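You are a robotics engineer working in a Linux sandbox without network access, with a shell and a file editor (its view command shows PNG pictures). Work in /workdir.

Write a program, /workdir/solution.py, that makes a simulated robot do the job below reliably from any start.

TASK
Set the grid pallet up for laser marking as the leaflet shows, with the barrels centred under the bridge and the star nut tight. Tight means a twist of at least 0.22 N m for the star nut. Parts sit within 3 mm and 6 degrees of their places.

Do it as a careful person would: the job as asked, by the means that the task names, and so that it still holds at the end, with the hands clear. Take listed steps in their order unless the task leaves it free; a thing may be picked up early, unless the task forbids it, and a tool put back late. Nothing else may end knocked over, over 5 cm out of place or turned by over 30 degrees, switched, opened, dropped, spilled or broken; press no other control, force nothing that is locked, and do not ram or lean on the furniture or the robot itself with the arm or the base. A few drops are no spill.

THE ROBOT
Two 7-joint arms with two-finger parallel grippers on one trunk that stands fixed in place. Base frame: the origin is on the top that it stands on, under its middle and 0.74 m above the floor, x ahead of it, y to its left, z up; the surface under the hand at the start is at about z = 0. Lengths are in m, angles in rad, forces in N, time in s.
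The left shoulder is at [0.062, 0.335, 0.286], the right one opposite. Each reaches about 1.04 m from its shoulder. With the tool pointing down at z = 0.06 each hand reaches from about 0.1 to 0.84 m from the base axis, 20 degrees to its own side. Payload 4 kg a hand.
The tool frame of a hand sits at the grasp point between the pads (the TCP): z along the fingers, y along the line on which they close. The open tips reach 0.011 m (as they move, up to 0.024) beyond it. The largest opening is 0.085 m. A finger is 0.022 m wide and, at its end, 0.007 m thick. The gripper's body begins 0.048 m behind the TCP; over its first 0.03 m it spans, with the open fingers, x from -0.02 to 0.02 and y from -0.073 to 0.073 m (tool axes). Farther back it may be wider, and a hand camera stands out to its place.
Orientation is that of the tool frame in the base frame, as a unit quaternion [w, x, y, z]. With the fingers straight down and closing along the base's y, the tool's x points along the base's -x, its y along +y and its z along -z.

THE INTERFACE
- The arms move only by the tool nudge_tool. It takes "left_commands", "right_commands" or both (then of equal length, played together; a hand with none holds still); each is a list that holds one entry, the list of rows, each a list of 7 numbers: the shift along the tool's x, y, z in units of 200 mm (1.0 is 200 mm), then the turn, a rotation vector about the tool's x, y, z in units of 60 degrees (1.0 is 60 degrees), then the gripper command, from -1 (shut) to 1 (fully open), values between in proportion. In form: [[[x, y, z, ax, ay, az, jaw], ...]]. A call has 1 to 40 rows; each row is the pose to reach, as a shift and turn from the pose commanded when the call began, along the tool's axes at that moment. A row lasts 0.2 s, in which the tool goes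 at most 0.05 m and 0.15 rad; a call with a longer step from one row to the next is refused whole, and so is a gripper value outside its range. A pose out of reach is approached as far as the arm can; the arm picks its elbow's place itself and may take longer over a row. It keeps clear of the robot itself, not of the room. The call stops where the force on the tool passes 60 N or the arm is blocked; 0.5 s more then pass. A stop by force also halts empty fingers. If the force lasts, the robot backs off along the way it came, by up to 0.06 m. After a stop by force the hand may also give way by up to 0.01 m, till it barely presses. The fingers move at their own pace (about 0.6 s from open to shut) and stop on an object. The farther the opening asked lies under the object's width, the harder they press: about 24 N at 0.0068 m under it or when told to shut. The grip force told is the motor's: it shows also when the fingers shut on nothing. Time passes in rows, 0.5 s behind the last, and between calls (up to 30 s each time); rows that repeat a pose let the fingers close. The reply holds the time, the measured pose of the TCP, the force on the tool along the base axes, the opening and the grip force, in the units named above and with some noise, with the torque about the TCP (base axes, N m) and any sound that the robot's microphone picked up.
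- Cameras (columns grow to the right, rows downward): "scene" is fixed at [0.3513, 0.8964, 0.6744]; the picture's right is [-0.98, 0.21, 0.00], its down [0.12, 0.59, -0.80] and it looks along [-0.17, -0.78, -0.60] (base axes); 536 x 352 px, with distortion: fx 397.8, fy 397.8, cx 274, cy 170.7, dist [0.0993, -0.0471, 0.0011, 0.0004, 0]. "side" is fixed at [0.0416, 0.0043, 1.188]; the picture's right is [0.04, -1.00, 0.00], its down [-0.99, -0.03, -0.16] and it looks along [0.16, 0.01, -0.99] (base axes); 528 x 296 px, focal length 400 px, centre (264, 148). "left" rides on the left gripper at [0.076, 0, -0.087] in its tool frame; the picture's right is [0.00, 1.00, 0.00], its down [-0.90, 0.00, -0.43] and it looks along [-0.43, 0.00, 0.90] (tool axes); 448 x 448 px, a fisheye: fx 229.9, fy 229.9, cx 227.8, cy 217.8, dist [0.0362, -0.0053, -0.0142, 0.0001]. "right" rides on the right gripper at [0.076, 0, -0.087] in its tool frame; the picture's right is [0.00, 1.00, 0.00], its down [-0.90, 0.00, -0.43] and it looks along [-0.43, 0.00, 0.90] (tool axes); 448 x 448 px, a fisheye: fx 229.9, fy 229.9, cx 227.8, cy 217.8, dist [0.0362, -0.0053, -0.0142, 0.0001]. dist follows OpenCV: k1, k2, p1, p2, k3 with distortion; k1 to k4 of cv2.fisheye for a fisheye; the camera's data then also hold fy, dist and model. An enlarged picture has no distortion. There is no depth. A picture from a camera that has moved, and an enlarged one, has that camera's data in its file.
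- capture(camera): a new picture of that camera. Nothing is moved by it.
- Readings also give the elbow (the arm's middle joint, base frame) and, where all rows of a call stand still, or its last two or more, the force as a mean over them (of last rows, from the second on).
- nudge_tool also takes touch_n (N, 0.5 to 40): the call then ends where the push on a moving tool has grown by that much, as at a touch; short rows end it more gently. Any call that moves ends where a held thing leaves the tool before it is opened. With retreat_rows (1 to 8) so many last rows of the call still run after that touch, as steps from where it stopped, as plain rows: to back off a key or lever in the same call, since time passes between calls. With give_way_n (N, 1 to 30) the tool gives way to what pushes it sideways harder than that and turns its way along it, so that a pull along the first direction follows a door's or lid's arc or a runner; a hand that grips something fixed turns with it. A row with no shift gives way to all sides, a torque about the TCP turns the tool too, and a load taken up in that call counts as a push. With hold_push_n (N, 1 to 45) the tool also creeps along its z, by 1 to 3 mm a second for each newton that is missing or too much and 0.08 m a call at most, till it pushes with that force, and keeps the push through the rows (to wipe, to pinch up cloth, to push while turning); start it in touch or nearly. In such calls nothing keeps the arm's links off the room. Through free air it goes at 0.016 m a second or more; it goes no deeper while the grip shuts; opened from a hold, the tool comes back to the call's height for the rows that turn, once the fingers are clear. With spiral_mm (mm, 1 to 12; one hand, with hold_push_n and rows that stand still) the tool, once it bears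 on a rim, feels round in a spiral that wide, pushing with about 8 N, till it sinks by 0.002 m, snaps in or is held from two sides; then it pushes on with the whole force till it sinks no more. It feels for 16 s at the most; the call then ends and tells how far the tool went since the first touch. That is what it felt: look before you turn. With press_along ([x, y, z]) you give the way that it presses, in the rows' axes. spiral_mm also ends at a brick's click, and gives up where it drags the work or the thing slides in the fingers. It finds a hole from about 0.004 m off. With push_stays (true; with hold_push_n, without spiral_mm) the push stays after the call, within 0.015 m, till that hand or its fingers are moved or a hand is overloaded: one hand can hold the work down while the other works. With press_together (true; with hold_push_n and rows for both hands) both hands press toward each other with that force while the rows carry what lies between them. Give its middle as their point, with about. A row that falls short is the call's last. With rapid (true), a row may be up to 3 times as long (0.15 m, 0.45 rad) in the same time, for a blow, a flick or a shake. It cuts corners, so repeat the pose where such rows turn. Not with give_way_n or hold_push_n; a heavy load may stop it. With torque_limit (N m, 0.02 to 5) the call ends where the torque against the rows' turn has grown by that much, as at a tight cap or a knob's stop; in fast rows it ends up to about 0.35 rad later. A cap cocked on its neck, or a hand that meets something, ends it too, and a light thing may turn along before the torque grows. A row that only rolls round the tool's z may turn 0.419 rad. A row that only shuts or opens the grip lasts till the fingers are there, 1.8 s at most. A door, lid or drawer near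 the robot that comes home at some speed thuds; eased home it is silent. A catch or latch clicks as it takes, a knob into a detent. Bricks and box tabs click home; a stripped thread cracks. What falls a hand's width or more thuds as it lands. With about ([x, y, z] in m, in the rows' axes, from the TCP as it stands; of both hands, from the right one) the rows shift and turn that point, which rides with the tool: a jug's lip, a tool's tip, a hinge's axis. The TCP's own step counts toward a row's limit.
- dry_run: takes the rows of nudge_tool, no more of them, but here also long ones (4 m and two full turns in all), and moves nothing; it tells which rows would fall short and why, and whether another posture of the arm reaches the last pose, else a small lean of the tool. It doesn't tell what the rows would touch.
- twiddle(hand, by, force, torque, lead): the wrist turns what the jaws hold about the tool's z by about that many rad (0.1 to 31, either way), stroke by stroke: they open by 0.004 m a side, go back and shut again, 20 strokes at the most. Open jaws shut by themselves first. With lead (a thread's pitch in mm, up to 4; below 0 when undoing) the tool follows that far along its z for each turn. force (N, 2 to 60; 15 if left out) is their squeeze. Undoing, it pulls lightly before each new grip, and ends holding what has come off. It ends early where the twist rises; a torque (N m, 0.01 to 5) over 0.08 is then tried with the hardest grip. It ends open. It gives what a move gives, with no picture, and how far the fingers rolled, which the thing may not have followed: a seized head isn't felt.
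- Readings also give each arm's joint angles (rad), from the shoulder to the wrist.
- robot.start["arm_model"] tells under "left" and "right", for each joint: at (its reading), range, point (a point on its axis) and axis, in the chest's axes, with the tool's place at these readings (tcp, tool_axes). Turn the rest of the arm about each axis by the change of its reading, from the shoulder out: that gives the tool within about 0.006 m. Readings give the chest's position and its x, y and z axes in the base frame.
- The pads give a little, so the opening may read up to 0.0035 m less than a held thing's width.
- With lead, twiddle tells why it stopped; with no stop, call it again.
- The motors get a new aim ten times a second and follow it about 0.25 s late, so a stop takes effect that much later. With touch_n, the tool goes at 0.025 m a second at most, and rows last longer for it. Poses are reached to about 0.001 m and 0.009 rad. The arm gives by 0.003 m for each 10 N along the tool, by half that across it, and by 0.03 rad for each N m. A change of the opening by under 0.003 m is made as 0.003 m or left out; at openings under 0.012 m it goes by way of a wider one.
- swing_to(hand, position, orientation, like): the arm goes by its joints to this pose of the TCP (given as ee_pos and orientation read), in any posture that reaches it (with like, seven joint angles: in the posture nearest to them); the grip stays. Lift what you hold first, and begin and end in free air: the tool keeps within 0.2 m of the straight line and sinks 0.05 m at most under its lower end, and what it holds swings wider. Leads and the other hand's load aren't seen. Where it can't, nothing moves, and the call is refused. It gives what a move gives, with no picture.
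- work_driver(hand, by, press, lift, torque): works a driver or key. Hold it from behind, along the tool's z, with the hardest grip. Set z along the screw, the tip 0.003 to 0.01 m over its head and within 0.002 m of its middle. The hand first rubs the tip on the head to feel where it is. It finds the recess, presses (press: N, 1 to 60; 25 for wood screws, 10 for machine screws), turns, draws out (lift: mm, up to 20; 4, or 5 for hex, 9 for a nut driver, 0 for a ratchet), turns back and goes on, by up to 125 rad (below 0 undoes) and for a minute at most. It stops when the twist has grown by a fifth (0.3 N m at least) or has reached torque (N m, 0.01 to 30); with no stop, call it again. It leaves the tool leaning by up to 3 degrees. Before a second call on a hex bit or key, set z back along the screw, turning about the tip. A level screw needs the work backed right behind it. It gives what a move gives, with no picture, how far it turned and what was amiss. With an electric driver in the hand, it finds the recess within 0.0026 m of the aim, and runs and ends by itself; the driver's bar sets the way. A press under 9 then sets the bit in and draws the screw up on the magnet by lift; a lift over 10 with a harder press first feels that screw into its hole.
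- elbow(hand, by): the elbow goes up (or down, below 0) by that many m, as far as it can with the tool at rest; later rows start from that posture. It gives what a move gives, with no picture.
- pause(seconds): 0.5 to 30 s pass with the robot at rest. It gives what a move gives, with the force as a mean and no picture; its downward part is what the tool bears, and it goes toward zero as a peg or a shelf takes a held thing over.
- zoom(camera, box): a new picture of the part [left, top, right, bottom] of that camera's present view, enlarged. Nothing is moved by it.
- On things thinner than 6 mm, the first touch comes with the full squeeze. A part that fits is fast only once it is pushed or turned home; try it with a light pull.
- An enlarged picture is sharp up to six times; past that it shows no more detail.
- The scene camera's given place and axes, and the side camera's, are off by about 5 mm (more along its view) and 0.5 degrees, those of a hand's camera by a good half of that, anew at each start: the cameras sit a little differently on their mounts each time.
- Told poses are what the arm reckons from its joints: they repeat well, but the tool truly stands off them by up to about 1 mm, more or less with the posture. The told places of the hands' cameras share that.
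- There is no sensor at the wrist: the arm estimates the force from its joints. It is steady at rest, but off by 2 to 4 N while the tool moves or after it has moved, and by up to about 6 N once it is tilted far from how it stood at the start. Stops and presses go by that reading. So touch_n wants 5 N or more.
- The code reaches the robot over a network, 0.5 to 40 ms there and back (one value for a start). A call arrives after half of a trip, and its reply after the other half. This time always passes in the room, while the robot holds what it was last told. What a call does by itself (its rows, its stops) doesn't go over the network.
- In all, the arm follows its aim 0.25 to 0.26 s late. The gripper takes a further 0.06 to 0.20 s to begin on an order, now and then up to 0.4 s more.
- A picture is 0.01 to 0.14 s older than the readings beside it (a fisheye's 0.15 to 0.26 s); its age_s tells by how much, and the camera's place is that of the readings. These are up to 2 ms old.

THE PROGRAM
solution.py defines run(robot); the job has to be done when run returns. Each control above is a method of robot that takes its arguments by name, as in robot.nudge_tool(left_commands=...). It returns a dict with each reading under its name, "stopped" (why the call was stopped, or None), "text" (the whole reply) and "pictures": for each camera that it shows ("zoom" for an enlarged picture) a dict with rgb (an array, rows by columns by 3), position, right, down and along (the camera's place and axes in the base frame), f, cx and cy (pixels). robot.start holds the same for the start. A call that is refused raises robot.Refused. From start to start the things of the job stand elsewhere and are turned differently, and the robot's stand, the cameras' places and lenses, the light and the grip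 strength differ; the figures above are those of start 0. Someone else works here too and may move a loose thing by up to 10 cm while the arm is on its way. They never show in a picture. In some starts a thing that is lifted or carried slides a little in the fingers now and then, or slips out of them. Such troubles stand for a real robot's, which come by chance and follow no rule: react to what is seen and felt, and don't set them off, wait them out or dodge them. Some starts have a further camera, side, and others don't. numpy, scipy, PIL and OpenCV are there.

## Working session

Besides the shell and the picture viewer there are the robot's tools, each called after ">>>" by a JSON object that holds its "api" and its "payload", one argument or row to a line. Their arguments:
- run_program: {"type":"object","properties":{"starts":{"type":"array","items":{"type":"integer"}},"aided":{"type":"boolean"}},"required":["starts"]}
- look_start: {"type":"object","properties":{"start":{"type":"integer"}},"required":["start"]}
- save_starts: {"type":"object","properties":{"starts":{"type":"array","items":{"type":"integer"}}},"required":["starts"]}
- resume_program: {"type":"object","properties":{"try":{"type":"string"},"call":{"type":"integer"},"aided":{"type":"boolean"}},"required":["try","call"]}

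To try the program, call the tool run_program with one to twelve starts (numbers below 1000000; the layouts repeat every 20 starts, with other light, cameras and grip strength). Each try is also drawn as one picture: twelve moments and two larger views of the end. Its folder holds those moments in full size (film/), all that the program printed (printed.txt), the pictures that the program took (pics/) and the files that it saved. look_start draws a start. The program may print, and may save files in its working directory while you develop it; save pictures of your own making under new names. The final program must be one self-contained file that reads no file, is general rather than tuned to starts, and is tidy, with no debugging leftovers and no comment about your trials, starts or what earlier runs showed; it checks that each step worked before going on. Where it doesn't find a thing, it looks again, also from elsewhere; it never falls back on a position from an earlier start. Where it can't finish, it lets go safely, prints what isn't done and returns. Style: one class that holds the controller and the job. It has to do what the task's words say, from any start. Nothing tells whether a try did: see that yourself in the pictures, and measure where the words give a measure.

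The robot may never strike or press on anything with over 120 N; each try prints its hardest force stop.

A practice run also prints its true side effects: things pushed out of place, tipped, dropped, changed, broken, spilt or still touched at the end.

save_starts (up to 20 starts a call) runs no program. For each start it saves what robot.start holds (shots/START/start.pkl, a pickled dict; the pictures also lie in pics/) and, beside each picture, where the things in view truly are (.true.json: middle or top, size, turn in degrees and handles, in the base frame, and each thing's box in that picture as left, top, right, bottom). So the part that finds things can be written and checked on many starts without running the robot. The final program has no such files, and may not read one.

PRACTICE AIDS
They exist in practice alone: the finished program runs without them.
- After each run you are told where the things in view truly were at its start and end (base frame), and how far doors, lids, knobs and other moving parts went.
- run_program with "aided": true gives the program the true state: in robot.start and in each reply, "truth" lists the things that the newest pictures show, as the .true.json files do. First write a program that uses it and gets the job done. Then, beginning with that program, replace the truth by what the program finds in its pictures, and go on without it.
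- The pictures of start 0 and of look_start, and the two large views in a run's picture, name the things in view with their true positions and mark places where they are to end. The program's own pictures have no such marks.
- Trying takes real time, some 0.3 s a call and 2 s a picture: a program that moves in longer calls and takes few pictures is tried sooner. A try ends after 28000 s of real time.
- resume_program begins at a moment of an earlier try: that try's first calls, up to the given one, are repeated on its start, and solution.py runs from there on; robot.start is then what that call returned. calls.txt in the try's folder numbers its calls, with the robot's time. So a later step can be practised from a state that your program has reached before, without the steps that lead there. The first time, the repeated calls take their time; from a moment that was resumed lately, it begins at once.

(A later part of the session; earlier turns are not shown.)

```bash
cd /workdir; cat src/c_vision.py
```

```text
# -------------------------------------------------------------------------------------- vision

def project(picture, points):
    """Pixels of points of the base frame."""
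    x, y, z = np.moveaxis((points - picture.pose[:3, 3]) @ picture.pose[:3, :3], -1, 0)
    if picture.fisheye is None:
        scale = picture.f / np.maximum(z, 1e-3)
    else:
        aside = np.hypot(x, y) + 1e-9
        angle = np.minimum(np.arctan2(aside, z), 1.2)
        scale = picture.f * angle * np.polyval([*picture.fisheye[::-1], 1], angle ** 2) / aside
    return np.stack([picture.cx + scale * x, picture.cy + scale * y], axis=-1)


def in_view(picture, points, margin=0.0):
    """Which points lie in the picture and not behind one of the boxes that block its view."""
    pixels = project(picture, points)
    size = np.array(picture.rgb.shape[1::-1])
    seen = ((pixels > 3) & (pixels < size - 4)).all(axis=-1)
    if picture.fisheye is not None:
        seen &= np.linalg.norm(pixels - (picture.cx, picture.cy), axis=-1) < 0.52 * size[0]
    for pose, half, rounding in picture.blinds:
        eye = (picture.pose[:3, 3] - pose[:3, 3]) @ pose[:3, :3]
        rays = (points - picture.pose[:3, 3]) @ pose[:3, :3] + 1e-9
        half = np.add(half, rounding + margin)
        a, b = (-half - eye) / rays, (half - eye) / rays
        enter, leave = np.minimum(a, b).max(axis=-1), np.maximum(a, b).min(axis=-1)
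        seen &= (enter > leave) | (enter > 1) | (leave < 0)
    return seen


def colour_at(picture, points, image=None):
    """What the picture, or an image of its size, shows at points of the base frame."""
    pixels = np.atleast_2d(project(picture, points)).astype(np.float32)
    maps = pixels if pixels.ndim == 3 else pixels[None]
    values = cv2.remap(picture.rgb if image is None else image, maps[..., 0], maps[..., 1],
                       cv2.INTER_LINEAR, borderMode=cv2.BORDER_REPLICATE)
    return values if pixels.ndim == 3 else values[0]


def colour_maps(rgb, pixel):
    """How much each pixel, of this size on the bench, looks like the mat or like a kind of thing."""
    def ramp(value, low, high):
        return np.clip((value - low) / (high - low), 0, 1)

    r, g, b = np.moveaxis(cv2.GaussianBlur(rgb, (0, 0), 0.6), -1, 0)
    total = r + g + b + 20
    maps = {"red": ramp((r - 2 * g + b) / total, 0.1, 0.4) * ramp((r - b) / total, 0.0, 0.15),
            "blue": ramp((b - np.maximum(r, g)) / total, 0.05, 0.22),
            "yellow": ramp((np.minimum(r, 1.3 * g) - b) / total, 0.08, 0.22)}
    maps["yellow"] *= 1 - ramp((r - 2 * g + b) / total, 0.15, 0.3)
    maps["mat"] = ramp((g - r) / (g + r + 12), 0.07, 0.2) * (1 - maps["blue"])
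    maps["grey"] = np.clip(1 - sum(maps.values()), 0, 1)
    on_mat = np.float32(maps["mat"] > 0.9)
    usual = np.median(g[on_mat > 0]) if on_mat.sum() > 500 else 110
    nearby = ((cv2.GaussianBlur(g * on_mat, (0, 0), 7) + 0.05 * usual)
              / (cv2.GaussianBlur(on_mat, (0, 0), 7) + 0.05))
    light = ramp(total / 3 / nearby, 0.7, 0.95)
    maps["metal"], maps["dark"] = maps["grey"] * light, maps["grey"] * (1 - light)
    scale = max(0.0011 / pixel, 1.0)
    calm = scale * ndimage.gaussian_gradient_magnitude(np.log(total), 0.9 * scale) < 0.022
    for name, colour, size in (("steel", "metal", 0.018), ("knob", "yellow", 0.04)):
        # a small part stands out from a wide face of its own colour by its gleams and shades
        inner = ndimage.distance_transform_edt(calm & (maps[colour] > 0.5)) > 1.5 * scale
        faces = ndimage.label(inner)[0]
        wide = inner & (np.bincount(faces.ravel())[faces] > (size / pixel) ** 2)
        maps[name] = maps[colour] * (1 - cv2.dilate(np.uint8(wide), cv2.getStructuringElement(
            cv2.MORPH_ELLIPSE, (2 * int(3.5 * scale) + 1,) * 2)))
    maps["sheet"] = 1 - maps["mat"]
    return maps


def stencils(kind, pose, cell):
    """Weights over a thing's footprint and over a band around it, for cv2.filter2D."""
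    size = int((np.linalg.norm(apply(pose, kind.corners)[:, :2], axis=1).max() + 0.016) / cell)
    body = np.zeros((2 * size + 1,) * 2, np.uint8)
    for solid in kind.solids:
        hull = cv2.convexHull(np.float32(apply(pose, solid)[:, :2] / cell + size))
        cv2.fillConvexPoly(body, np.int32(hull * 16), 1, shift=4)
    inside = ndimage.distance_transform_edt(body) * cell > 0.002
    outside = ndimage.distance_transform_edt(1 - body) * cell
    band = np.float32((outside > 0.003) & (outside < 0.012))
    if kind is PALLET:          # its holes count as much as its outline
        holes = np.int32(np.round(apply(pose, HOLES)[:, :2] / cell + size))
        band[holes[:, 1], holes[:, 0]] = band.sum() / len(holes)
    if kind is LEAFLET:         # only its front edge and its two corners stand on the mat
        y, x = (np.indices(body.shape) - size) * cell
        depth = x * pose[0, 0] + y * pose[1, 0]
        band *= np.where(depth > 0, 8.0, 1.0) * (depth < 0.02)
    return np.float32(inside / inside.sum()), np.float32(band / band.sum())


def search(pictures, kind, rests, centre, reach, cell=0.002):
    """Likely places of a kind within `reach` (x, y) of a centre, as (score, pose), the best first.

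    The pictures are merged into views from straight above, at the height of its top in each rest.
    """
    x, y = (middle + np.arange(-half, half, cell) for middle, half in zip(centre, reach))
    points = np.stack(np.broadcast_arrays(x, y[:, None], TOP), axis=-1)
    weights = []
    for picture in pictures:
        coarse = points[1::3, 1::3]
        distance = np.linalg.norm(coarse - picture.pose[:3, 3], axis=-1)
        weight = in_view(picture, coarse, 0.004) * (picture.pose[2, 3] / distance) ** 3 / distance
        weights.append(cv2.resize(np.float32(weight), (len(x), len(y))) ** 2)

    def from_above(colour, height, unseen):
        level = np.dstack([points[..., :2], np.full(points.shape[:2], height)])
        return (sum(weight * colour_at(picture, level, picture.maps[colour])
                    for picture, weight in zip(pictures, weights) if weight.any())
                + 0.01 * unseen) / (sum(weights) + 0.01)

    found = []
    for rest in rests:
        corners = apply(rest, kind.corners)
        on_end = kind.axle is not None and abs(rest[2, :3] @ kind.axle) > 0.9
        alike = from_above(kind.colour, max(corners[:, 2].max() - (0.001 if on_end else 0.004), 0), 0.3)
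        period = kind.period if rest[2, 2] > 0.9 else np.pi
        count = 1 if on_end else max(int(period * np.abs(corners[:, :2]).max() / 0.008), 6)
        yaws = (np.arange(count) / count - 0.5) * period
        best, best_yaw = np.full(alike.shape, -1.0), np.zeros(alike.shape)
        for yaw in np.arange(-0.4, 0.41, 0.02) if kind is LEAFLET else yaws:
            inside, band = stencils(kind, turn("z", yaw) @ rest, cell)
            score = cv2.filter2D(alike, -1, inside - band, borderType=cv2.BORDER_CONSTANT)
            best_yaw[score > best] = yaw
            best = np.maximum(best, score)
        best = cv2.GaussianBlur(best, (0, 0), 0.7)
        peaks = (best == ndimage.maximum_filter(best, int(0.02 / cell))) & (best > 0.2)
        found += [(best[row, column], shift(x[column], y[row]) @ turn("z", best_yaw[row, column]) @ rest)
                  for row, column in np.argwhere(peaks)]
    return sorted(found, key=lambda place: -place[0])


def mat_round(pictures, kind, pose):
    """The share of a ring round a thing on which one of the pictures shows the bare mat."""
    ring = circle(np.linalg.norm(kind.half) / MM, 0) + pose[:3, 3] * (1, 1, 0)
    return np.max([in_view(picture, ring) * colour_at(picture, ring, picture.maps["mat"])
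                   for picture in pictures], axis=0).mean()


def skin(kind, count):
    """Points spread over a kind's surface, about its middle, and their normals."""
    hulls = [ConvexHull(solid) for solid in kind.solids]
    faces = np.vstack([hull.points[hull.simplices] for hull in hulls])
    areas = np.linalg.norm(np.cross(faces[:, 1] - faces[:, 0], faces[:, 2] - faces[:, 0]), axis=1)
    chosen = np.searchsorted(np.cumsum(areas), (np.arange(count) + 0.5) / count * areas.sum())
    points = np.einsum("pc,pci->pi", np.random.default_rng(0).dirichlet(np.ones(3), count), faces[chosen])
    normals = np.vstack([hull.equations for hull in hulls])[chosen, :3]
    beside = np.c_[points + 0.0005 * normals, np.ones(count)]
    bare = np.all([(beside @ hull.equations.T).max(axis=1) > 0 for hull in hulls], axis=0)
    return points[bare] - kind.middle, normals[bare]


def locate(pictures, kind, centre, solid):
    """The pose of a part that has fallen near a point, and the share of its edges that was found.

    For each way that it can lie, a swarm of poses seeks the one that best fills its silhouettes
    while it rests on the bench or on the solid boxes.
    """
    size = np.linalg.norm(kind.half) + 0.02
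    cell, corner = size / 30, np.array([centre[0] - size, centre[1] - size, -0.01])
    counts = 61, 61, int((0.08 + size) / cell)
    points = (corner + cell * np.moveaxis(np.indices(counts), 0, -1)).reshape(61, -1, 3)
    votes = [(in_view(picture, points) * (2 * colour_at(picture, points, picture.maps[kind.colour]) - 1))
             .reshape(counts) for picture in pictures]
    room = np.array([np.minimum(box_distance(part, solid).min(axis=1), part[:, 2])
                     for part in points]).reshape(counts)
    z = points[..., 2].reshape(counts)
    fall = z - cell - np.maximum.accumulate(np.where(room < 0.001, z, -1), axis=2)
    room = np.where(room > 0, np.maximum(room, fall), room)      # only what is under it bears it
    rays = np.array([picture.pose[:3, 3] - centre for picture in pictures])
    rays /= np.linalg.norm(rays, axis=1, keepdims=True)
    body, normals = skin(kind, 400)

    def merit(middles, turns):
        cells = ((body @ np.swapaxes(turns, 1, 2) + middles[:, None] - corner) / cell).T
        facing = np.abs(normals @ (rays @ turns).transpose(1, 2, 0))
        filled = np.mean([share * ndimage.map_coordinates(vote, cells, order=1)
                          for share, vote in zip(facing, votes)], axis=(0, 1))
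        return 2 * filled - 20 * np.abs(ndimage.map_coordinates(room, cells, order=1).min(axis=0))

    random, found = np.random.default_rng(0), []
    for rest, half_turn in itertools.product(kind.rests, (0, np.pi)):
        lever = np.abs(body @ rest[:3, :3].T).mean(axis=0)
        lever = np.r_[1, 1, 1, 2 * np.hypot(lever[[1, 0, 0]], lever[[2, 2, 1]])]
        states = random.uniform((-0.012, -0.012, 0, -0.3, -0.3, 0), (0.012, 0.012, 0.05, 0.3, 0.3, np.pi),
                                (1000, 6)) + (*centre[:2], apply(rest, kind.middle)[2], 0, 0, half_turn)
        for spread in 0.006 * 0.82 ** np.arange(14):
            turns = Rotation.from_euler("xyz", states[:, 3:]).as_matrix() @ rest[:3, :3]
            order = np.argsort(0.05 * np.hypot(*states[:, 3:5].T) - merit(states[:, :3], turns))[:40]
            states = np.repeat(states[order], 10, axis=0)
            states[1:] += random.normal(0, spread, (399, 6)) * random.random((399, 1)) / lever
        middle, guess, tilt = shift(*states[0, :3]), np.eye(4), min(0.003 / max(kind.half), 0.15)
        guess[:3, :3] = turns[order[0]]
        pose, share = fit(pictures, kind, middle @ guess @ shift(*-kind.middle), middle,
                          (0.002, 0.002, 0.002, tilt, tilt, tilt), (0.004, 0.004, 0.004, 0.1, 0.1, 0.1))
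        found.append((merit(apply(pose, [kind.middle]), pose[None, :3, :3])[0] + 0.7 * share
                      + 0.02 * (pose[2, 2] > 0.7), share, pose))
    _, share, pose = max(found, key=lambda place: place[0])
    return pose, share


def outline(picture, kind, pose):
    """Points on the edges of a thing that the picture shows, and their outward pixel normals."""
    def normals_of(pixels):
        along = np.roll(pixels, -1, axis=0) - pixels
        length = np.linalg.norm(along, axis=1) + 1e-9
        return np.c_[along[:, 1], -along[:, 0]] / length[:, None], length

    hulls = []
    for solid in [] if kind is PALLET else kind.solids:
        pixels = project(picture, apply(pose, solid))
        hulls.append(solid[cv2.convexHull(np.float32(pixels), returnPoints=False).ravel()])
    points, normals = [np.zeros((0, 3))], [np.zeros((0, 2))]
    for index, loop in enumerate(hulls + kind.rims):
        pixels = project(picture, apply(pose, loop))
        if index >= len(hulls) and cv2.contourArea(np.float32(pixels), oriented=True) > 0:
            continue
        normal, length = normals_of(pixels)
        ends = np.r_[0, np.cumsum(length)]
        count = int(np.clip(ends[-1] / 5, 12, 200))
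        place = np.interp((np.arange(count) + 0.5) / count * ends[-1], ends, np.arange(len(ends)))
        edge = place.astype(int)
        point = loop[edge] + (np.roll(loop, -1, axis=0) - loop)[edge] * (place - edge)[:, None]
        beside = project(picture, apply(pose, point)) + 1.5 * normal[edge]
        keep = in_view(picture, apply(pose, point))
        for other in hulls if index < len(hulls) else []:
            if other is not loop:
                corners = project(picture, apply(pose, other))
                keep &= np.einsum("pci,ci->pc", beside[:, None] - corners,
                                  normals_of(corners)[0]).max(axis=1) > 0
        points.append(point[keep])
        normals.append(normal[edge][keep])
    return np.vstack(points), np.vstack(normals)


def edge_finder(picture, kind, blur):
    """A function that tells how strong the kind's edge is at pixels, across given normals."""
    if kind.coloured:
        image = 2.5 * picture.maps[kind.colour][..., None]
    elif kind is PALLET:
        image = 2 * picture.rgb / (cv2.GaussianBlur(picture.rgb, (0, 0), 25) + 15)
    else:
        image = np.log(picture.rgb + 15)
        image = image + 1.5 * (image - image.mean(axis=2, keepdims=True))
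    slopes = [blur / 1.2 * ndimage.gaussian_filter(image, (blur, blur, 0), order=order)
              for order in ((0, 1, 0), (1, 0, 0))]

    def strength(pixels, normals):
        maps = np.float32(pixels)
        across = sum(cv2.remap(slope, maps[..., 0], maps[..., 1], cv2.INTER_LINEAR)
                     .reshape(*pixels.shape[:2], -1) * normals[..., axis, None]
                     for axis, slope in enumerate(slopes))
        return np.maximum(-across[..., 0], 0) if kind.coloured else np.linalg.norm(across, axis=-1)

    return strength


def fit(pictures, kind, guess, frame, span, trust):
    """Pose of a thing from its edges, and the share of them that was found.

    The search covers `span` around the guess and `trust` is how far the thing may be expected to
    stand off it, both as shifts and turns in the axes of `frame`.
    """
    to_frame, trust = np.linalg.inv(frame) @ guess, np.array(trust, float)
    finders = [edge_finder(picture, kind, 1.2) for picture in pictures]

    def edges(step):
        """For each picture that shows enough of the outline: its index, the points and their normals."""
        pose = frame @ twist(step) @ to_frame
        seen = [(index, *outline(picture, kind, pose)) for index, picture in enumerate(pictures)]
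        return [edge for edge in seen if len(edge[1]) >= 12]

    def pixels_at(steps, index, points):
        poses = frame @ twist(steps) @ to_frame
        return project(pictures[index],
                       points @ np.swapaxes(poses[:, :3, :3], 1, 2) + poses[:, None, :3, 3])

    def pull(step, index, points, normals):
        """How many pixels each point moves across its edge for a change of the step."""
        pixels = pixels_at(step + np.vstack([np.zeros(6), 1e-4 * np.eye(6)]), index, points)
        return pixels[0], np.einsum("kpi,pi->pk", pixels[1:] - pixels[0], normals) / 1e-4

    def settle(step):
        for window in (max(stride, 6), max(0.6 * stride, 5), 4, 3, 2.5, 2.5):
            offsets, profiles, slopes = np.arange(-window, window + 0.01, 0.25), [], []
            for index, points, normals in edges(step):
                pixels, slope = pull(step, index, points, normals)
                profiles.append(finders[index](pixels[:, None] + offsets[:, None] * normals[:, None],
                                               normals[:, None]))
                slopes.append(slope)
            if not profiles:
                return 0.0, step
            profile, slope = np.vstack(profiles), np.vstack(slopes)
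            peak = (profile * np.exp(-0.5 * (offsets / (1.5 * window)) ** 2)).argmax(axis=1)
            height, miss = profile[np.arange(len(peak)), peak], offsets[peak]
            weight = height ** 2 / (height ** 2 + 0.1 ** 2) * (np.abs(miss) < window)
            change = np.zeros(6)
            for _ in range(4):
                heed = weight / (1 + ((miss - slope @ change) / (0.35 * window)) ** 2) / 4
                change = np.linalg.solve(slope.T * heed @ slope + np.diag(1 / trust ** 2),
                                         slope.T * heed @ miss - step / trust ** 2)
            step = step + change
        return np.mean(weight * np.exp(-0.5 * ((miss - slope @ change) / 1.5) ** 2)), step

    few = [(index, points[::thin], normals[::thin]) for index, points, normals in edges(np.zeros(6))
           for thin in [len(points) * len(pictures) // 120 + 1]]
    if not few:
        return guess, 0.0
    pace = np.percentile(np.abs(np.vstack([pull(np.zeros(6), *edge)[1] for edge in few])), 85, axis=0)
    for stride in np.arange(3.5, 20):       # pixels from one tried pose to the next
        counts = np.round(np.array(span) * pace / stride).astype(int)
        if np.prod(2 * counts + 1) < 12000:
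            break
    steps = np.array(list(itertools.product(
        *[np.linspace(-s, s, 2 * n + 1) if n else [0.0] for s, n in zip(span, counts)])))
    seen = np.hstack([edge_finder(pictures[index], kind, stride / 2.5)(
        pixels_at(steps, index, points), normals[None]) for index, points, normals in few])
    scores = (seen / (seen + 0.1)).mean(axis=1)
    results = []
    while len(results) < 4 and scores.max() > 0:
        step = steps[scores.argmax()]
        results.append(settle(step))
        scores[(np.abs(steps - step) * pace).max(axis=1) < 2.5 * stride] = 0
    share, step = max(results, key=lambda result: result[0], default=(0.0, np.zeros(6)))
    pose = frame @ twist(step) @ to_frame
    if len(pictures) > 1:       # views disagree by up to a millimetre, so each is judged by itself
        body = apply(pose, skin(kind, 100)[0] + kind.middle)
        span, trust = (0.0015, 0.0015, 0, 0, 0, 0), (0.001, 0.001, 0.0005, 0.01, 0.01, 0.01)
        share = np.mean([fit([picture], kind, pose, frame, span, trust)[1]
                         * min(in_view(picture, body).mean() / 0.6, 1.0) for picture in pictures])
    return pose, share
```

```bash
cd /workdir; sed -n 1,430p src/d_job.py
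```

```text
# ----------------------------------------------------------------------------------------- job

CRUISE = 0.16                   # height of the TCP on its way over the bench
OPEN = 0.085
LEANS = [0.0] + [sign * lean for lean in (0.12, 0.25, 0.4, 0.6, 0.7, 0.79, 0.87, 0.97) for sign in (1, -1)]
LOOKOUTS = [(0.0, 0.36), (-0.6, 0.42), (-1.15, 0.3), (1.1, 0.3)]    # outward bearing and radius
SHIFTS = [(0, 0), (0, 0.002), (0, 0.006), (0.007, 0.001), (-0.007, 0.001)]     # of a grip: aside and up
HOPELESS = 30.0                 # the cost of a move that is not worth trying
WIDELY = 0.016                  # how far from its place a part is sought that may have been moved
BENCH = (0.33, 0.55)            # how far from its middle things may lie


def hover(pose):
    """Where the hand stands to look at what it takes or has left at this pose."""
    return shift(z=0.035) @ pose @ shift(z=-0.04)


def lifted(pose, height):
    return shift(z=max(height - pose[2, 3], 0.0)) @ pose


def close_to(a, b, distance, angle):
    step = step_between(a, b)
    return np.linalg.norm(step[:3]) < distance and np.linalg.norm(step[3:]) < angle


def paced(way, pace):
    """Poses along a way, at most `pace` apart, and closer together at both ends."""
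    steps = np.array([step_between(a, b) for a, b in zip(way, way[1:])])
    rows = np.r_[0, np.cumsum(np.maximum(np.linalg.norm(steps[:, :3], axis=1) / pace,
                                         np.linalg.norm(steps[:, 3:], axis=1) / 0.125) + 1e-6)]
    count = int(rows[-1]) + 3
    speed = np.minimum(np.minimum(np.arange(count), np.arange(count)[::-1]) + 1, 3)
    places = np.interp(np.cumsum(speed) / speed.sum() * rows[-1], rows, np.arange(len(way)))
    legs = np.minimum(places.astype(int), len(steps) - 1)
    return [way[leg] @ twist(steps[leg] * (place - leg)) for leg, place in zip(legs, places)]


def lean_of(pose):
    return np.arctan2(-pose[2, 0], -pose[2, 2])


def upright_for(grip, goals):
    """The goals, without repeats, at which a hand that holds a part so has its fingers down."""
    poses = goals @ grip
    usable = np.flatnonzero((poses[:, 2, 2] < -0.55) & (np.abs(poses[:, 2, 1]) < 0.05))
    return goals[usable[np.unique(poses[usable, :3, :3].round(2).reshape(-1, 9), True, axis=0)[1]]]


def shallow(kind, grip, width):
    """How much deeper the finger tips have to go lest they ride up over the thin tag."""
    return max(apply(grip, (0, 0, tip_reach(width)))[2] + 0.002, 0.0) if kind is TAG else 0.0


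def middle_of(thing):
    return apply(thing.pose, thing.kind.middle)


def around(kind, pose):
    """Points that frame a part at this pose."""
    return apply(pose, (kind.corners - kind.middle) * 1.2 + kind.middle)


class PalletJob:
    """Drives the two arms and sets the pallet up."""

    def __init__(self, robot):
        self.robot = robot
        self.readings = dict(robot.start)
        model = robot.start["arm_model"]
        axes = [*model["left"]["point"][1::2], model["left"]["tcp"]]
        self.links = np.linalg.norm(np.diff(axes, axis=0), axis=1)
        self.shoulder = {hand: np.add([*model[hand]["point"][0][:2], 0],
                                      robot.start["chest position"]) for hand in HANDS}
        self.opening = {hand: OPEN for hand in HANDS}
        self.sight = {}             # the TCP in the axes of each hand's camera
        self.correction = {hand: np.eye(4) for hand in HANDS}     # of the told camera pose
        self.gain = {hand: np.ones(3) for hand in HANDS}          # white balance
        self.pallet = {}            # its pose, as each hand finds it
        self.tall = [rod((0, 0, 0), (0, 0, 0.05), 0.05), rod((0, 0, 0.09), (-0.16, 0, 0.73), 0.025),
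                     (shift(-0.012, 0, 0.085), (0.088, 0.03, 0.01), 0.0)]
        self.tall += [rod(point * (1, 1, 0), point, 0.052) for point in self.shoulder.values()]
        self.low = []               # boxes of the pallet, its stud, the rack and the tray
        self.keep_out = [rod(point * (1, 1, 0), point, 0.064)      # where no loose part can lie
                         for point in self.shoulder.values()]
        self.things = []
        self.held = None
        self.doubts = []            # places that were searched closely, with the kind sought
        self.shaken = False         # whether what lies on the pallet needs another look

    # ------------------------------------------------------------------------------------ arms

    def call(self, control, **arguments):
        reply = getattr(self.robot, control)(**arguments)
        self.readings.update(reply)
        return reply

    def tool(self, hand):
        pose = shift(*self.readings[hand + "_ee_pos"])
        pose[:3, :3] = Rotation.from_quat(np.roll(self.readings[hand + "_orientation"], -1)).as_matrix()
        return pose

    def wrist(self, pose):
        return pose[:3, 3] - self.links[2] * pose[:3, 2]

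    def posture(self, hand, pose):
        """Bearing, lift, bend and the three wrist angles that give this pose with the elbow up."""
        upper, fore, _ = self.links
        reach = self.wrist(pose) - self.shoulder[hand]
        bend = np.arccos(np.clip((reach @ reach - upper ** 2 - fore ** 2) / (2 * upper * fore), -1, 1))
        bearing = np.arctan2(reach[1], reach[0])
        lift = (np.arctan2(np.hypot(*reach[:2]), reach[2])
                - np.arctan2(fore * np.sin(bend), upper + fore * np.cos(bend)))
        rest = turn("y", -lift - bend) @ turn("z", -bearing) @ pose @ turn("z", np.pi)
        return np.array([bearing, lift, bend, np.arctan2(rest[1, 2], rest[0, 2]),
                         np.arccos(rest[2, 2]), np.arctan2(rest[2, 1], -rest[2, 0])])

    def joint_room(self, hand, pose):
        """How far the joint nearest to the end of its range is from it."""
        _, _, bend, roll, pitch, spin = self.posture(hand, pose)
        return min(2.5 - bend, bend - 0.3, 2.0 - pitch, pitch - 0.15, 2.9 - abs(roll), 2.9 - abs(spin))

    def elbow(self, hand, pose):
        bearing, lift = self.posture(hand, pose)[:2]
        return self.shoulder[hand] + apply(turn("z", bearing) @ turn("y", lift), (0, 0, self.links[0]))

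    def arm_rods(self, hand, pose):
        elbow, wrist = self.elbow(hand, pose), self.wrist(pose)
        return [rod(self.shoulder[hand], elbow, 0.055), rod(elbow, wrist, 0.055),
                rod(wrist, pose[:3, 3], 0.1)]

    def on_bench(self, but=None):
        """Boxes of all that lies on the bench."""
        return self.low + [box for thing in self.things if thing is not but and thing is not self.held
                           for box in boxes_of(thing.kind, thing.pose)]

    def obstacles(self, hand, but=None):
        """What this hand must keep clear of while the other one is parked."""
        parked = self.arm_rods(OTHER[hand], self.lookout(OTHER[hand], -1))
        return packed(self.tall + parked + self.on_bench(but))

    def balls(self, hand):
        """Balls in the tool frame that fill the hand and the part in it."""
        if not self.held:
            return hand_balls(self.opening[hand])
        kind = self.held.kind
        grid = itertools.product(*[np.linspace(-half, half, int(half / 0.008) + 2) for half in kind.half])
        load = apply(np.linalg.inv(self.held.grip), kind.middle + np.array(list(grid)))
        return np.vstack([hand_balls(self.held.width), np.c_[load, np.zeros(len(load))]])

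    def gaps(self, hand, poses, balls, obstacles):
        """Room left between each obstacle, the bench last, and the hand and forearm at these poses."""
        centres = []
        for pose in poses:
            centres += [apply(pose, balls[:, :3]),
                        np.linspace(self.wrist(pose), self.elbow(hand, pose), 4)]
        centres = np.vstack(centres)
        radii = np.tile(np.r_[balls[:, 3], np.full(4, 0.05)], len(poses))
        room = box_distance(centres, obstacles) - 1.3 * radii[:, None]
        return np.r_[room.min(axis=0), (centres[:, 2] - 1.5 * radii)[radii > 0.01].min()]

    def lookout(self, hand, index):
        """A pose high over the bench; the last of them is the hand's parking place."""
        bearing, radius = LOOKOUTS[index]
        bearing *= SIDE[hand]
        x, y = self.shoulder[hand][:2] + radius * np.array([np.cos(bearing), np.sin(bearing)])
        return hand_pose((x, y, 0.3), bearing)

    def swing(self, hand, pose):
        """Goes to a pose by the joints, which brings the elbow up; tells whether there was a way."""
        bearing, lift, bend, roll, pitch, spin = self.posture(hand, pose)
        side = SIDE[hand]
        try:
            self.call("swing_to", hand=hand, position=pose[:3, 3].tolist(),
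                      orientation=np.roll(Rotation.from_matrix(pose[:3, :3]).as_quat(), 1).tolist(),
                      like=[-side * bearing, lift, 0.0, bend, side * roll, pitch, side * spin])
        except self.robot.Refused:
            return False
        return True

    def follow(self, hand, poses, **options):
        """Plays poses as rows; tells whether they ran to their end."""
        for first in range(0, len(poses), 40):
            tool, batch = self.tool(hand), poses[first:first + 40]
            rows = [[*(step_between(tool, pose) / np.repeat([0.2, np.pi / 3], 3)).tolist(),
                     2 * self.opening[hand] / OPEN - 1] for pose in batch]
            stopped = self.call("nudge_tool", **{hand + "_commands": [rows]}, **options)["stopped"]
            if stopped or not close_to(self.tool(hand), batch[-1], 0.006, 0.05):
                return False
        return True

    def slide(self, hand, goal, pace=0.02, **options):
        """Goes straight to a pose, by `pace` a row."""
        start = self.tool(hand)
        step = step_between(start, goal)
        count = int(max(np.linalg.norm(step[:3]) / pace, np.linalg.norm(step[3:]) / 0.1)) + 1
        return self.follow(hand, start @ twist(np.linspace(0, step, count + 1)[1:]), **options)

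    def settle(self, hand, goal, within=0.0003):
        """Goes to a pose nearby and works off what the sticking joints miss it by."""
        self.slide(hand, goal, 0.01)
        for tries in range(12):
            tool = self.tool(hand)
            miss = step_between(tool, goal)
            if max(apart(tool, goal), 0.06 * np.linalg.norm(miss[3:])) < within * (1 + tries / 12):
                break
            self.follow(hand, [tool @ twist(0.6 * miss)])

    def lower(self, hand, height, pace, force):
        """Goes straight down to a height, or until it meets this force; gives the way left."""
        tool = self.tool(hand)
        self.slide(hand, shift(z=height - tool[2, 3]) @ tool, pace, touch_n=force)
        return self.tool(hand)[2, 3] - height

    def set_jaws(self, hand, width):
        self.opening[hand] = min(width, OPEN)
        self.follow(hand, [self.tool(hand)] * 2)

    def arc(self, hand, start, goal, inward):
        """Poses round the shoulder from one pose to another, bowed inward."""
        def polar(pose):
            x, y, _ = self.wrist(pose) - self.shoulder[hand]
            bearing = np.arctan2(y, x)
            return bearing, np.hypot(x, y), heading(turn("z", -bearing) @ pose), lean_of(pose)

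        ends, poses = np.array([polar(start), polar(goal)]), []
        for share in np.linspace(0, 1, 25)[1:-1]:
            bearing, radius, yaw, lean = ends[0] + share * (ends[1] - ends[0])
            radius = max(radius - min(2 * np.sin(np.pi * share), 1.0) * inward, min(radius, 0.27))
            wrist = self.shoulder[hand] + (radius * np.cos(bearing), radius * np.sin(bearing), 0)
            pose = hand_pose(wrist, bearing + yaw, lean) @ shift(z=self.links[2])
            poses.append(shift(z=-pose[2, 3]) @ pose)
        return [start, *poses, goal]

    def raised(self, hand, way, least):
        """The way at such heights that the hand and its load pass over all that lies on the bench."""
        balls, heights = self.balls(hand), []
        bench = packed(self.on_bench() + [(shift(z=-1), (2, 2, 1.02), 0.0)])
        for pose in way:
            pose = lifted(pose, least)
            while (box_distance(apply(pose, balls[:, :3]), bench).min(axis=1) - balls[:, 3]).min() < 0.018:
                pose = shift(z=0.005) @ pose
            heights.append(pose[2, 3])
        along = np.r_[0, np.cumsum([apart(a, b) for a, b in zip(way, way[1:])])]
        slopes = np.array(heights) - 0.6 * np.maximum(np.abs(along - along[:, None]) - 0.03, 0)
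        return [lifted(pose, height) for pose, height in zip(way, slopes.max(axis=1))]

    def route(self, hand, goal, floors):
        """The way to a pose, no lower than one of these heights, that leaves room enough."""
        start, obstacles, best = self.tool(hand), self.obstacles(hand), (-np.inf, [])
        for least, inward in itertools.product(floors, (0, 0.06, 0.14, -0.08)):
            if best[0] > 0.01 or close_to(lifted(start, 1), lifted(goal, 1), 0.015, 0.2):
                break
            way = self.raised(hand, self.arc(hand, start, goal, inward), least)
            room = min(self.gaps(hand, way[1:-1], self.balls(hand), obstacles).min(),
                       0.02 + min(self.joint_room(hand, pose) for pose in way) / 5)
            best = max(best, (room - 0.01 * least, way), key=lambda option: option[0])
        return [start, *best[1], goal]

    def travel(self, hand, goal):
        """Rises, goes round what is in the way and comes down to a pose; tells whether it got there.

        Where the arm falls short, it backs off and tries a higher way, at last by its joints.
        """
        other = OTHER[hand]
        if apart(self.tool(other), self.lookout(other, -1)) > 0.02 and self.pallet:
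            self.park(other)
        pace = 0.024 if self.held else 0.036
        for attempt, floors in enumerate(([0.04] * bool(self.held) + [CRUISE, 0.24, 0.32], [0.24, 0.32], [0.3])):
            if attempt:
                self.slide(hand, lifted(self.tool(hand) @ shift(z=-0.03), 0.2))
            if attempt == 2 and not self.swing(hand, lifted(goal, 0.3)):
                break
            if self.follow(hand, paced(self.route(hand, goal, floors), pace)):
                return True
            if self.held and not self.holds(hand, self.held.width):
                break
        return False

    def park(self, hand):
        self.travel(hand, self.lookout(hand, -1))

    # --------------------------------------------------------------------------------- looking

    def picture(self, hand, data, aim=None):
        """A picture with its camera's true pose and colours, and with what blocks its view."""
        if "tool" not in data:
            data["tool"], data["width"] = self.tool(hand), self.readings[hand + "_width"]
        pose, tcp = np.eye(4), data["tool"][:3, 3]
        pose[:3, :3] = np.c_[data["right"], data["down"], data["along"]]
        sight = self.sight.setdefault(hand, (tcp - data["position"]) @ pose[:3, :3])
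        pose[:3, 3] = tcp - pose[:3, :3] @ sight
        rgb = np.float32(data["rgb"] * self.gain[hand])
        distance = pose[2, 3] if aim is None else np.linalg.norm(aim - pose[:3, 3])
        return SimpleNamespace(
            hand=hand, data=data, rgb=rgb, maps=colour_maps(rgb, distance / data["f"]), f=data["f"],
            cx=data["cx"], cy=data["cy"], fisheye=data["dist"] if data.get("model") == "fisheye" else None,
            pose=pose @ self.correction[hand],
            blinds=finger_boxes(data["tool"], data["width"]) + self.tall)

    def look(self, hand, points=None):
        """A picture of the hand's camera, enlarged round the points if there are any."""
        self.call("pause", seconds=0.5)
        if points is None:
            return self.picture(hand, dict(self.robot.capture(camera=hand)["pictures"][hand]))
        view = self.first_views[hand]
        pixels = project(view, apply(view.data["tool"] @ np.linalg.inv(self.tool(hand)), points))
        size = np.array(view.rgb.shape[1::-1]) - 1
        low, high = np.clip(pixels.min(axis=0), 0, size), np.clip(pixels.max(axis=0), 0, size)
        half = np.clip(max(high - low) / 2 + 8, 38, 150)
        middle = np.clip((low + high) / 2, half, size - half)
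        box = [int(value) for value in (*(middle - half), *(middle + half))]
        data = dict(self.robot.zoom(camera=hand, box=box)["pictures"]["zoom"])
        return self.picture(hand, data, points.mean(axis=0))

    def screened(self, pictures, point, but=None):
        """The pictures, with the known things near a point added to what blocks their view."""
        boxes = self.on_bench(but)
        near = box_distance(np.array([point]), packed(boxes))[0] < 0.12
        boxes = [(shift(z=-0.0015) @ pose, *size) for pose, *size in itertools.compress(boxes, near)]
        return [SimpleNamespace(**{**vars(picture), "blinds": picture.blinds + boxes})
                for picture in pictures]

    def look_round(self):
        """Pictures of the whole bench."""
        pictures = []
        for hand in HANDS:
            self.opening[hand] = OPEN
            for index in range(len(LOOKOUTS)):
                self.travel(hand, self.lookout(hand, index))
                pictures.append(self.look(hand))
        return pictures

    def look_about(self, point, height, points=None):
        """Pictures of one place from three sides, taken from as near to it as a hand gets."""
        options = []
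        for hand in HANDS:
            x, y = point[:2] - self.shoulder[hand][:2]
            bearing, obstacles = np.arctan2(y, x), self.obstacles(hand)
            for radius in np.arange(0.3, 0.75, 0.02):
                above = apply(turn("z", bearing), (radius, 0, height)) + self.shoulder[hand] * (1, 1, 0)
                poses = [hand_pose(above, bearing + yaw) @ shift(0.03) for yaw in (-1.9, 0.0, 1.9)]
                room = min(self.gaps(hand, poses, hand_balls(OPEN), obstacles).min() - 0.005,
                           min(self.joint_room(hand, pose) for pose in poses))
                options.append((abs(radius - np.hypot(x, y)) + 0.05 * radius + 100 * max(-room, 0),
                                hand, poses))
        _, hand, poses = min(options, key=lambda option: option[0])
        self.opening[hand] = OPEN
        if self.posture(hand, self.tool(hand))[5] * self.posture(hand, poses[0])[5] < 0:
            poses.reverse()
        pictures = []
        for pose in poses:
            self.travel(hand, pose)
            pictures.append(self.look(hand, points))
        return pictures

    def find_bench(self):
        """Finds the pallet, the leaflet and the parts, and calibrates the cameras."""
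        self.first_views = {hand: self.picture(hand, dict(self.robot.start["pictures"][hand]))
                            for hand in HANDS}
        for hand in HANDS:
            self.swing(hand, self.lookout(hand, 0))
        pictures = self.look_round()
        places = search(pictures, PALLET, PALLET.rests, (0.35, 0.0), (0.3, 0.5), 0.003)
        if not places:
            raise RuntimeError("the pallet was not found")
        pallet = places[0][1]
        x, y = pallet[:2, 3]
        self.centre = x - 0.04, y
        for picture in pictures:
            picture.blinds += boxes_of(PALLET, pallet)
        self.tall.append((shift(x + 0.375, y, 0.5), (0.02, 1.0, 0.5), 0.0))      # the wall
        for _, leaflet in search(pictures, LEAFLET, [np.eye(4)], (x + 0.2, y), (0.15, 0.5), 0.003)[:1]:
            self.tall.append((leaflet @ turn("y", 0.5) @ shift(z=0.15), (0, 0.21, 0.15), 0.003))
            self.keep_out.append((leaflet @ shift(0.105), (0.1, 0.225, 0.08), 0.0))
        self.low += boxes_of(PALLET, pallet)
        for hand in HANDS[::-1]:
            self.calibrate(hand, pallet)
        self.low = boxes_of(PALLET, self.pallet["left"])
        pictures = [self.picture(picture.hand, picture.data) for picture in pictures]
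        for kind in (RACK, TRAY):
            for _, pose in search(pictures, kind, kind.rests, self.centre, BENCH, 0.003):
                if self.vacant(kind, pose):
                    self.low += boxes_of(kind, pose)
                    break
        for kind, count in KIT:
            places = search(pictures, kind, [shift(z=kind.stand) @ kind.rests[0]], self.centre, BENCH)
            places.sort(key=lambda place: -place[0] - 0.4 * mat_round(pictures, kind, place[1]))
            for _, pose in places:
                if count and self.vacant(kind, pose):
                    self.things.append(loose_part(kind, pose))
                    count -= 1

    def calibrate(self, hand, pallet):
        """Looks at the hole grid from several sides for the camera's true pose and the pallet's."""
        bearing = np.arctan2(*(pallet[:3, 3] - self.shoulder[hand])[1::-1])
        views = []
        for yaw, height in ((-1.9, 0.22), (-1.2, 0.115), (1.9, 0.115), (1.2, 0.22)):
            self.travel(hand, hand_pose((*pallet[:2, 3], height), bearing + yaw) @ shift(-0.04))
            picture = self.look(hand, apply(pallet, HOLES * (1.1, 1.1, 1)))
            seen, share = fit([picture], PALLET, pallet, pallet, (0.014, 0.014, 0, 0, 0, 0.06),
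                              (0.02, 0.02, 0.02, 0.03, 0.03, 0.1))
            if share > 0.35:
                views.append((picture, seen))
        if len(views) < 2:
            raise RuntimeError("the pallet's holes could not be made out")

        def misses(guess):
            grid = apply(shift(*guess[6:8]) @ turn("z", guess[8]), HOLES)
            result = [guess[:3] / 0.004, guess[3:6] / 0.006]
            for picture, seen in views:
                camera = picture.pose @ twist(guess[:6])
                rays = apply(np.linalg.inv(picture.pose) @ seen, HOLES) @ camera[:3, :3].T
                met = camera[:3, 3] + rays * (TOP - camera[2, 3]) / rays[:, 2:]
                result.append((met - grid)[:, :2].ravel() / MM)
            return np.concatenate(result)

        best = least_squares(misses, np.r_[np.zeros(6), pallet[:2, 3], heading(pallet)], x_scale=MM).x
        self.correction[hand] = twist(best[:6])
        self.pallet[hand] = shift(*best[6:8]) @ turn("z", best[8])
        face = np.median([colour_at(picture, apply(seen, HOLES + (0.015, 0.015, 0)))
                          for picture, seen in views], axis=(0, 1))
        self.gain[hand] = face.mean() / face
        rings = np.stack([circle(9, 20, *at) for at in GRID])
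        tints = []
        for picture, seen in views:
            red, _, blue = np.moveaxis(colour_at(picture, apply(seen, rings)).mean(axis=1), -1, 0)
            tints.append(np.log(red / blue))
        self.by_tint = HOLES[np.argsort(np.median(tints, axis=0))]      # from blue to red
```

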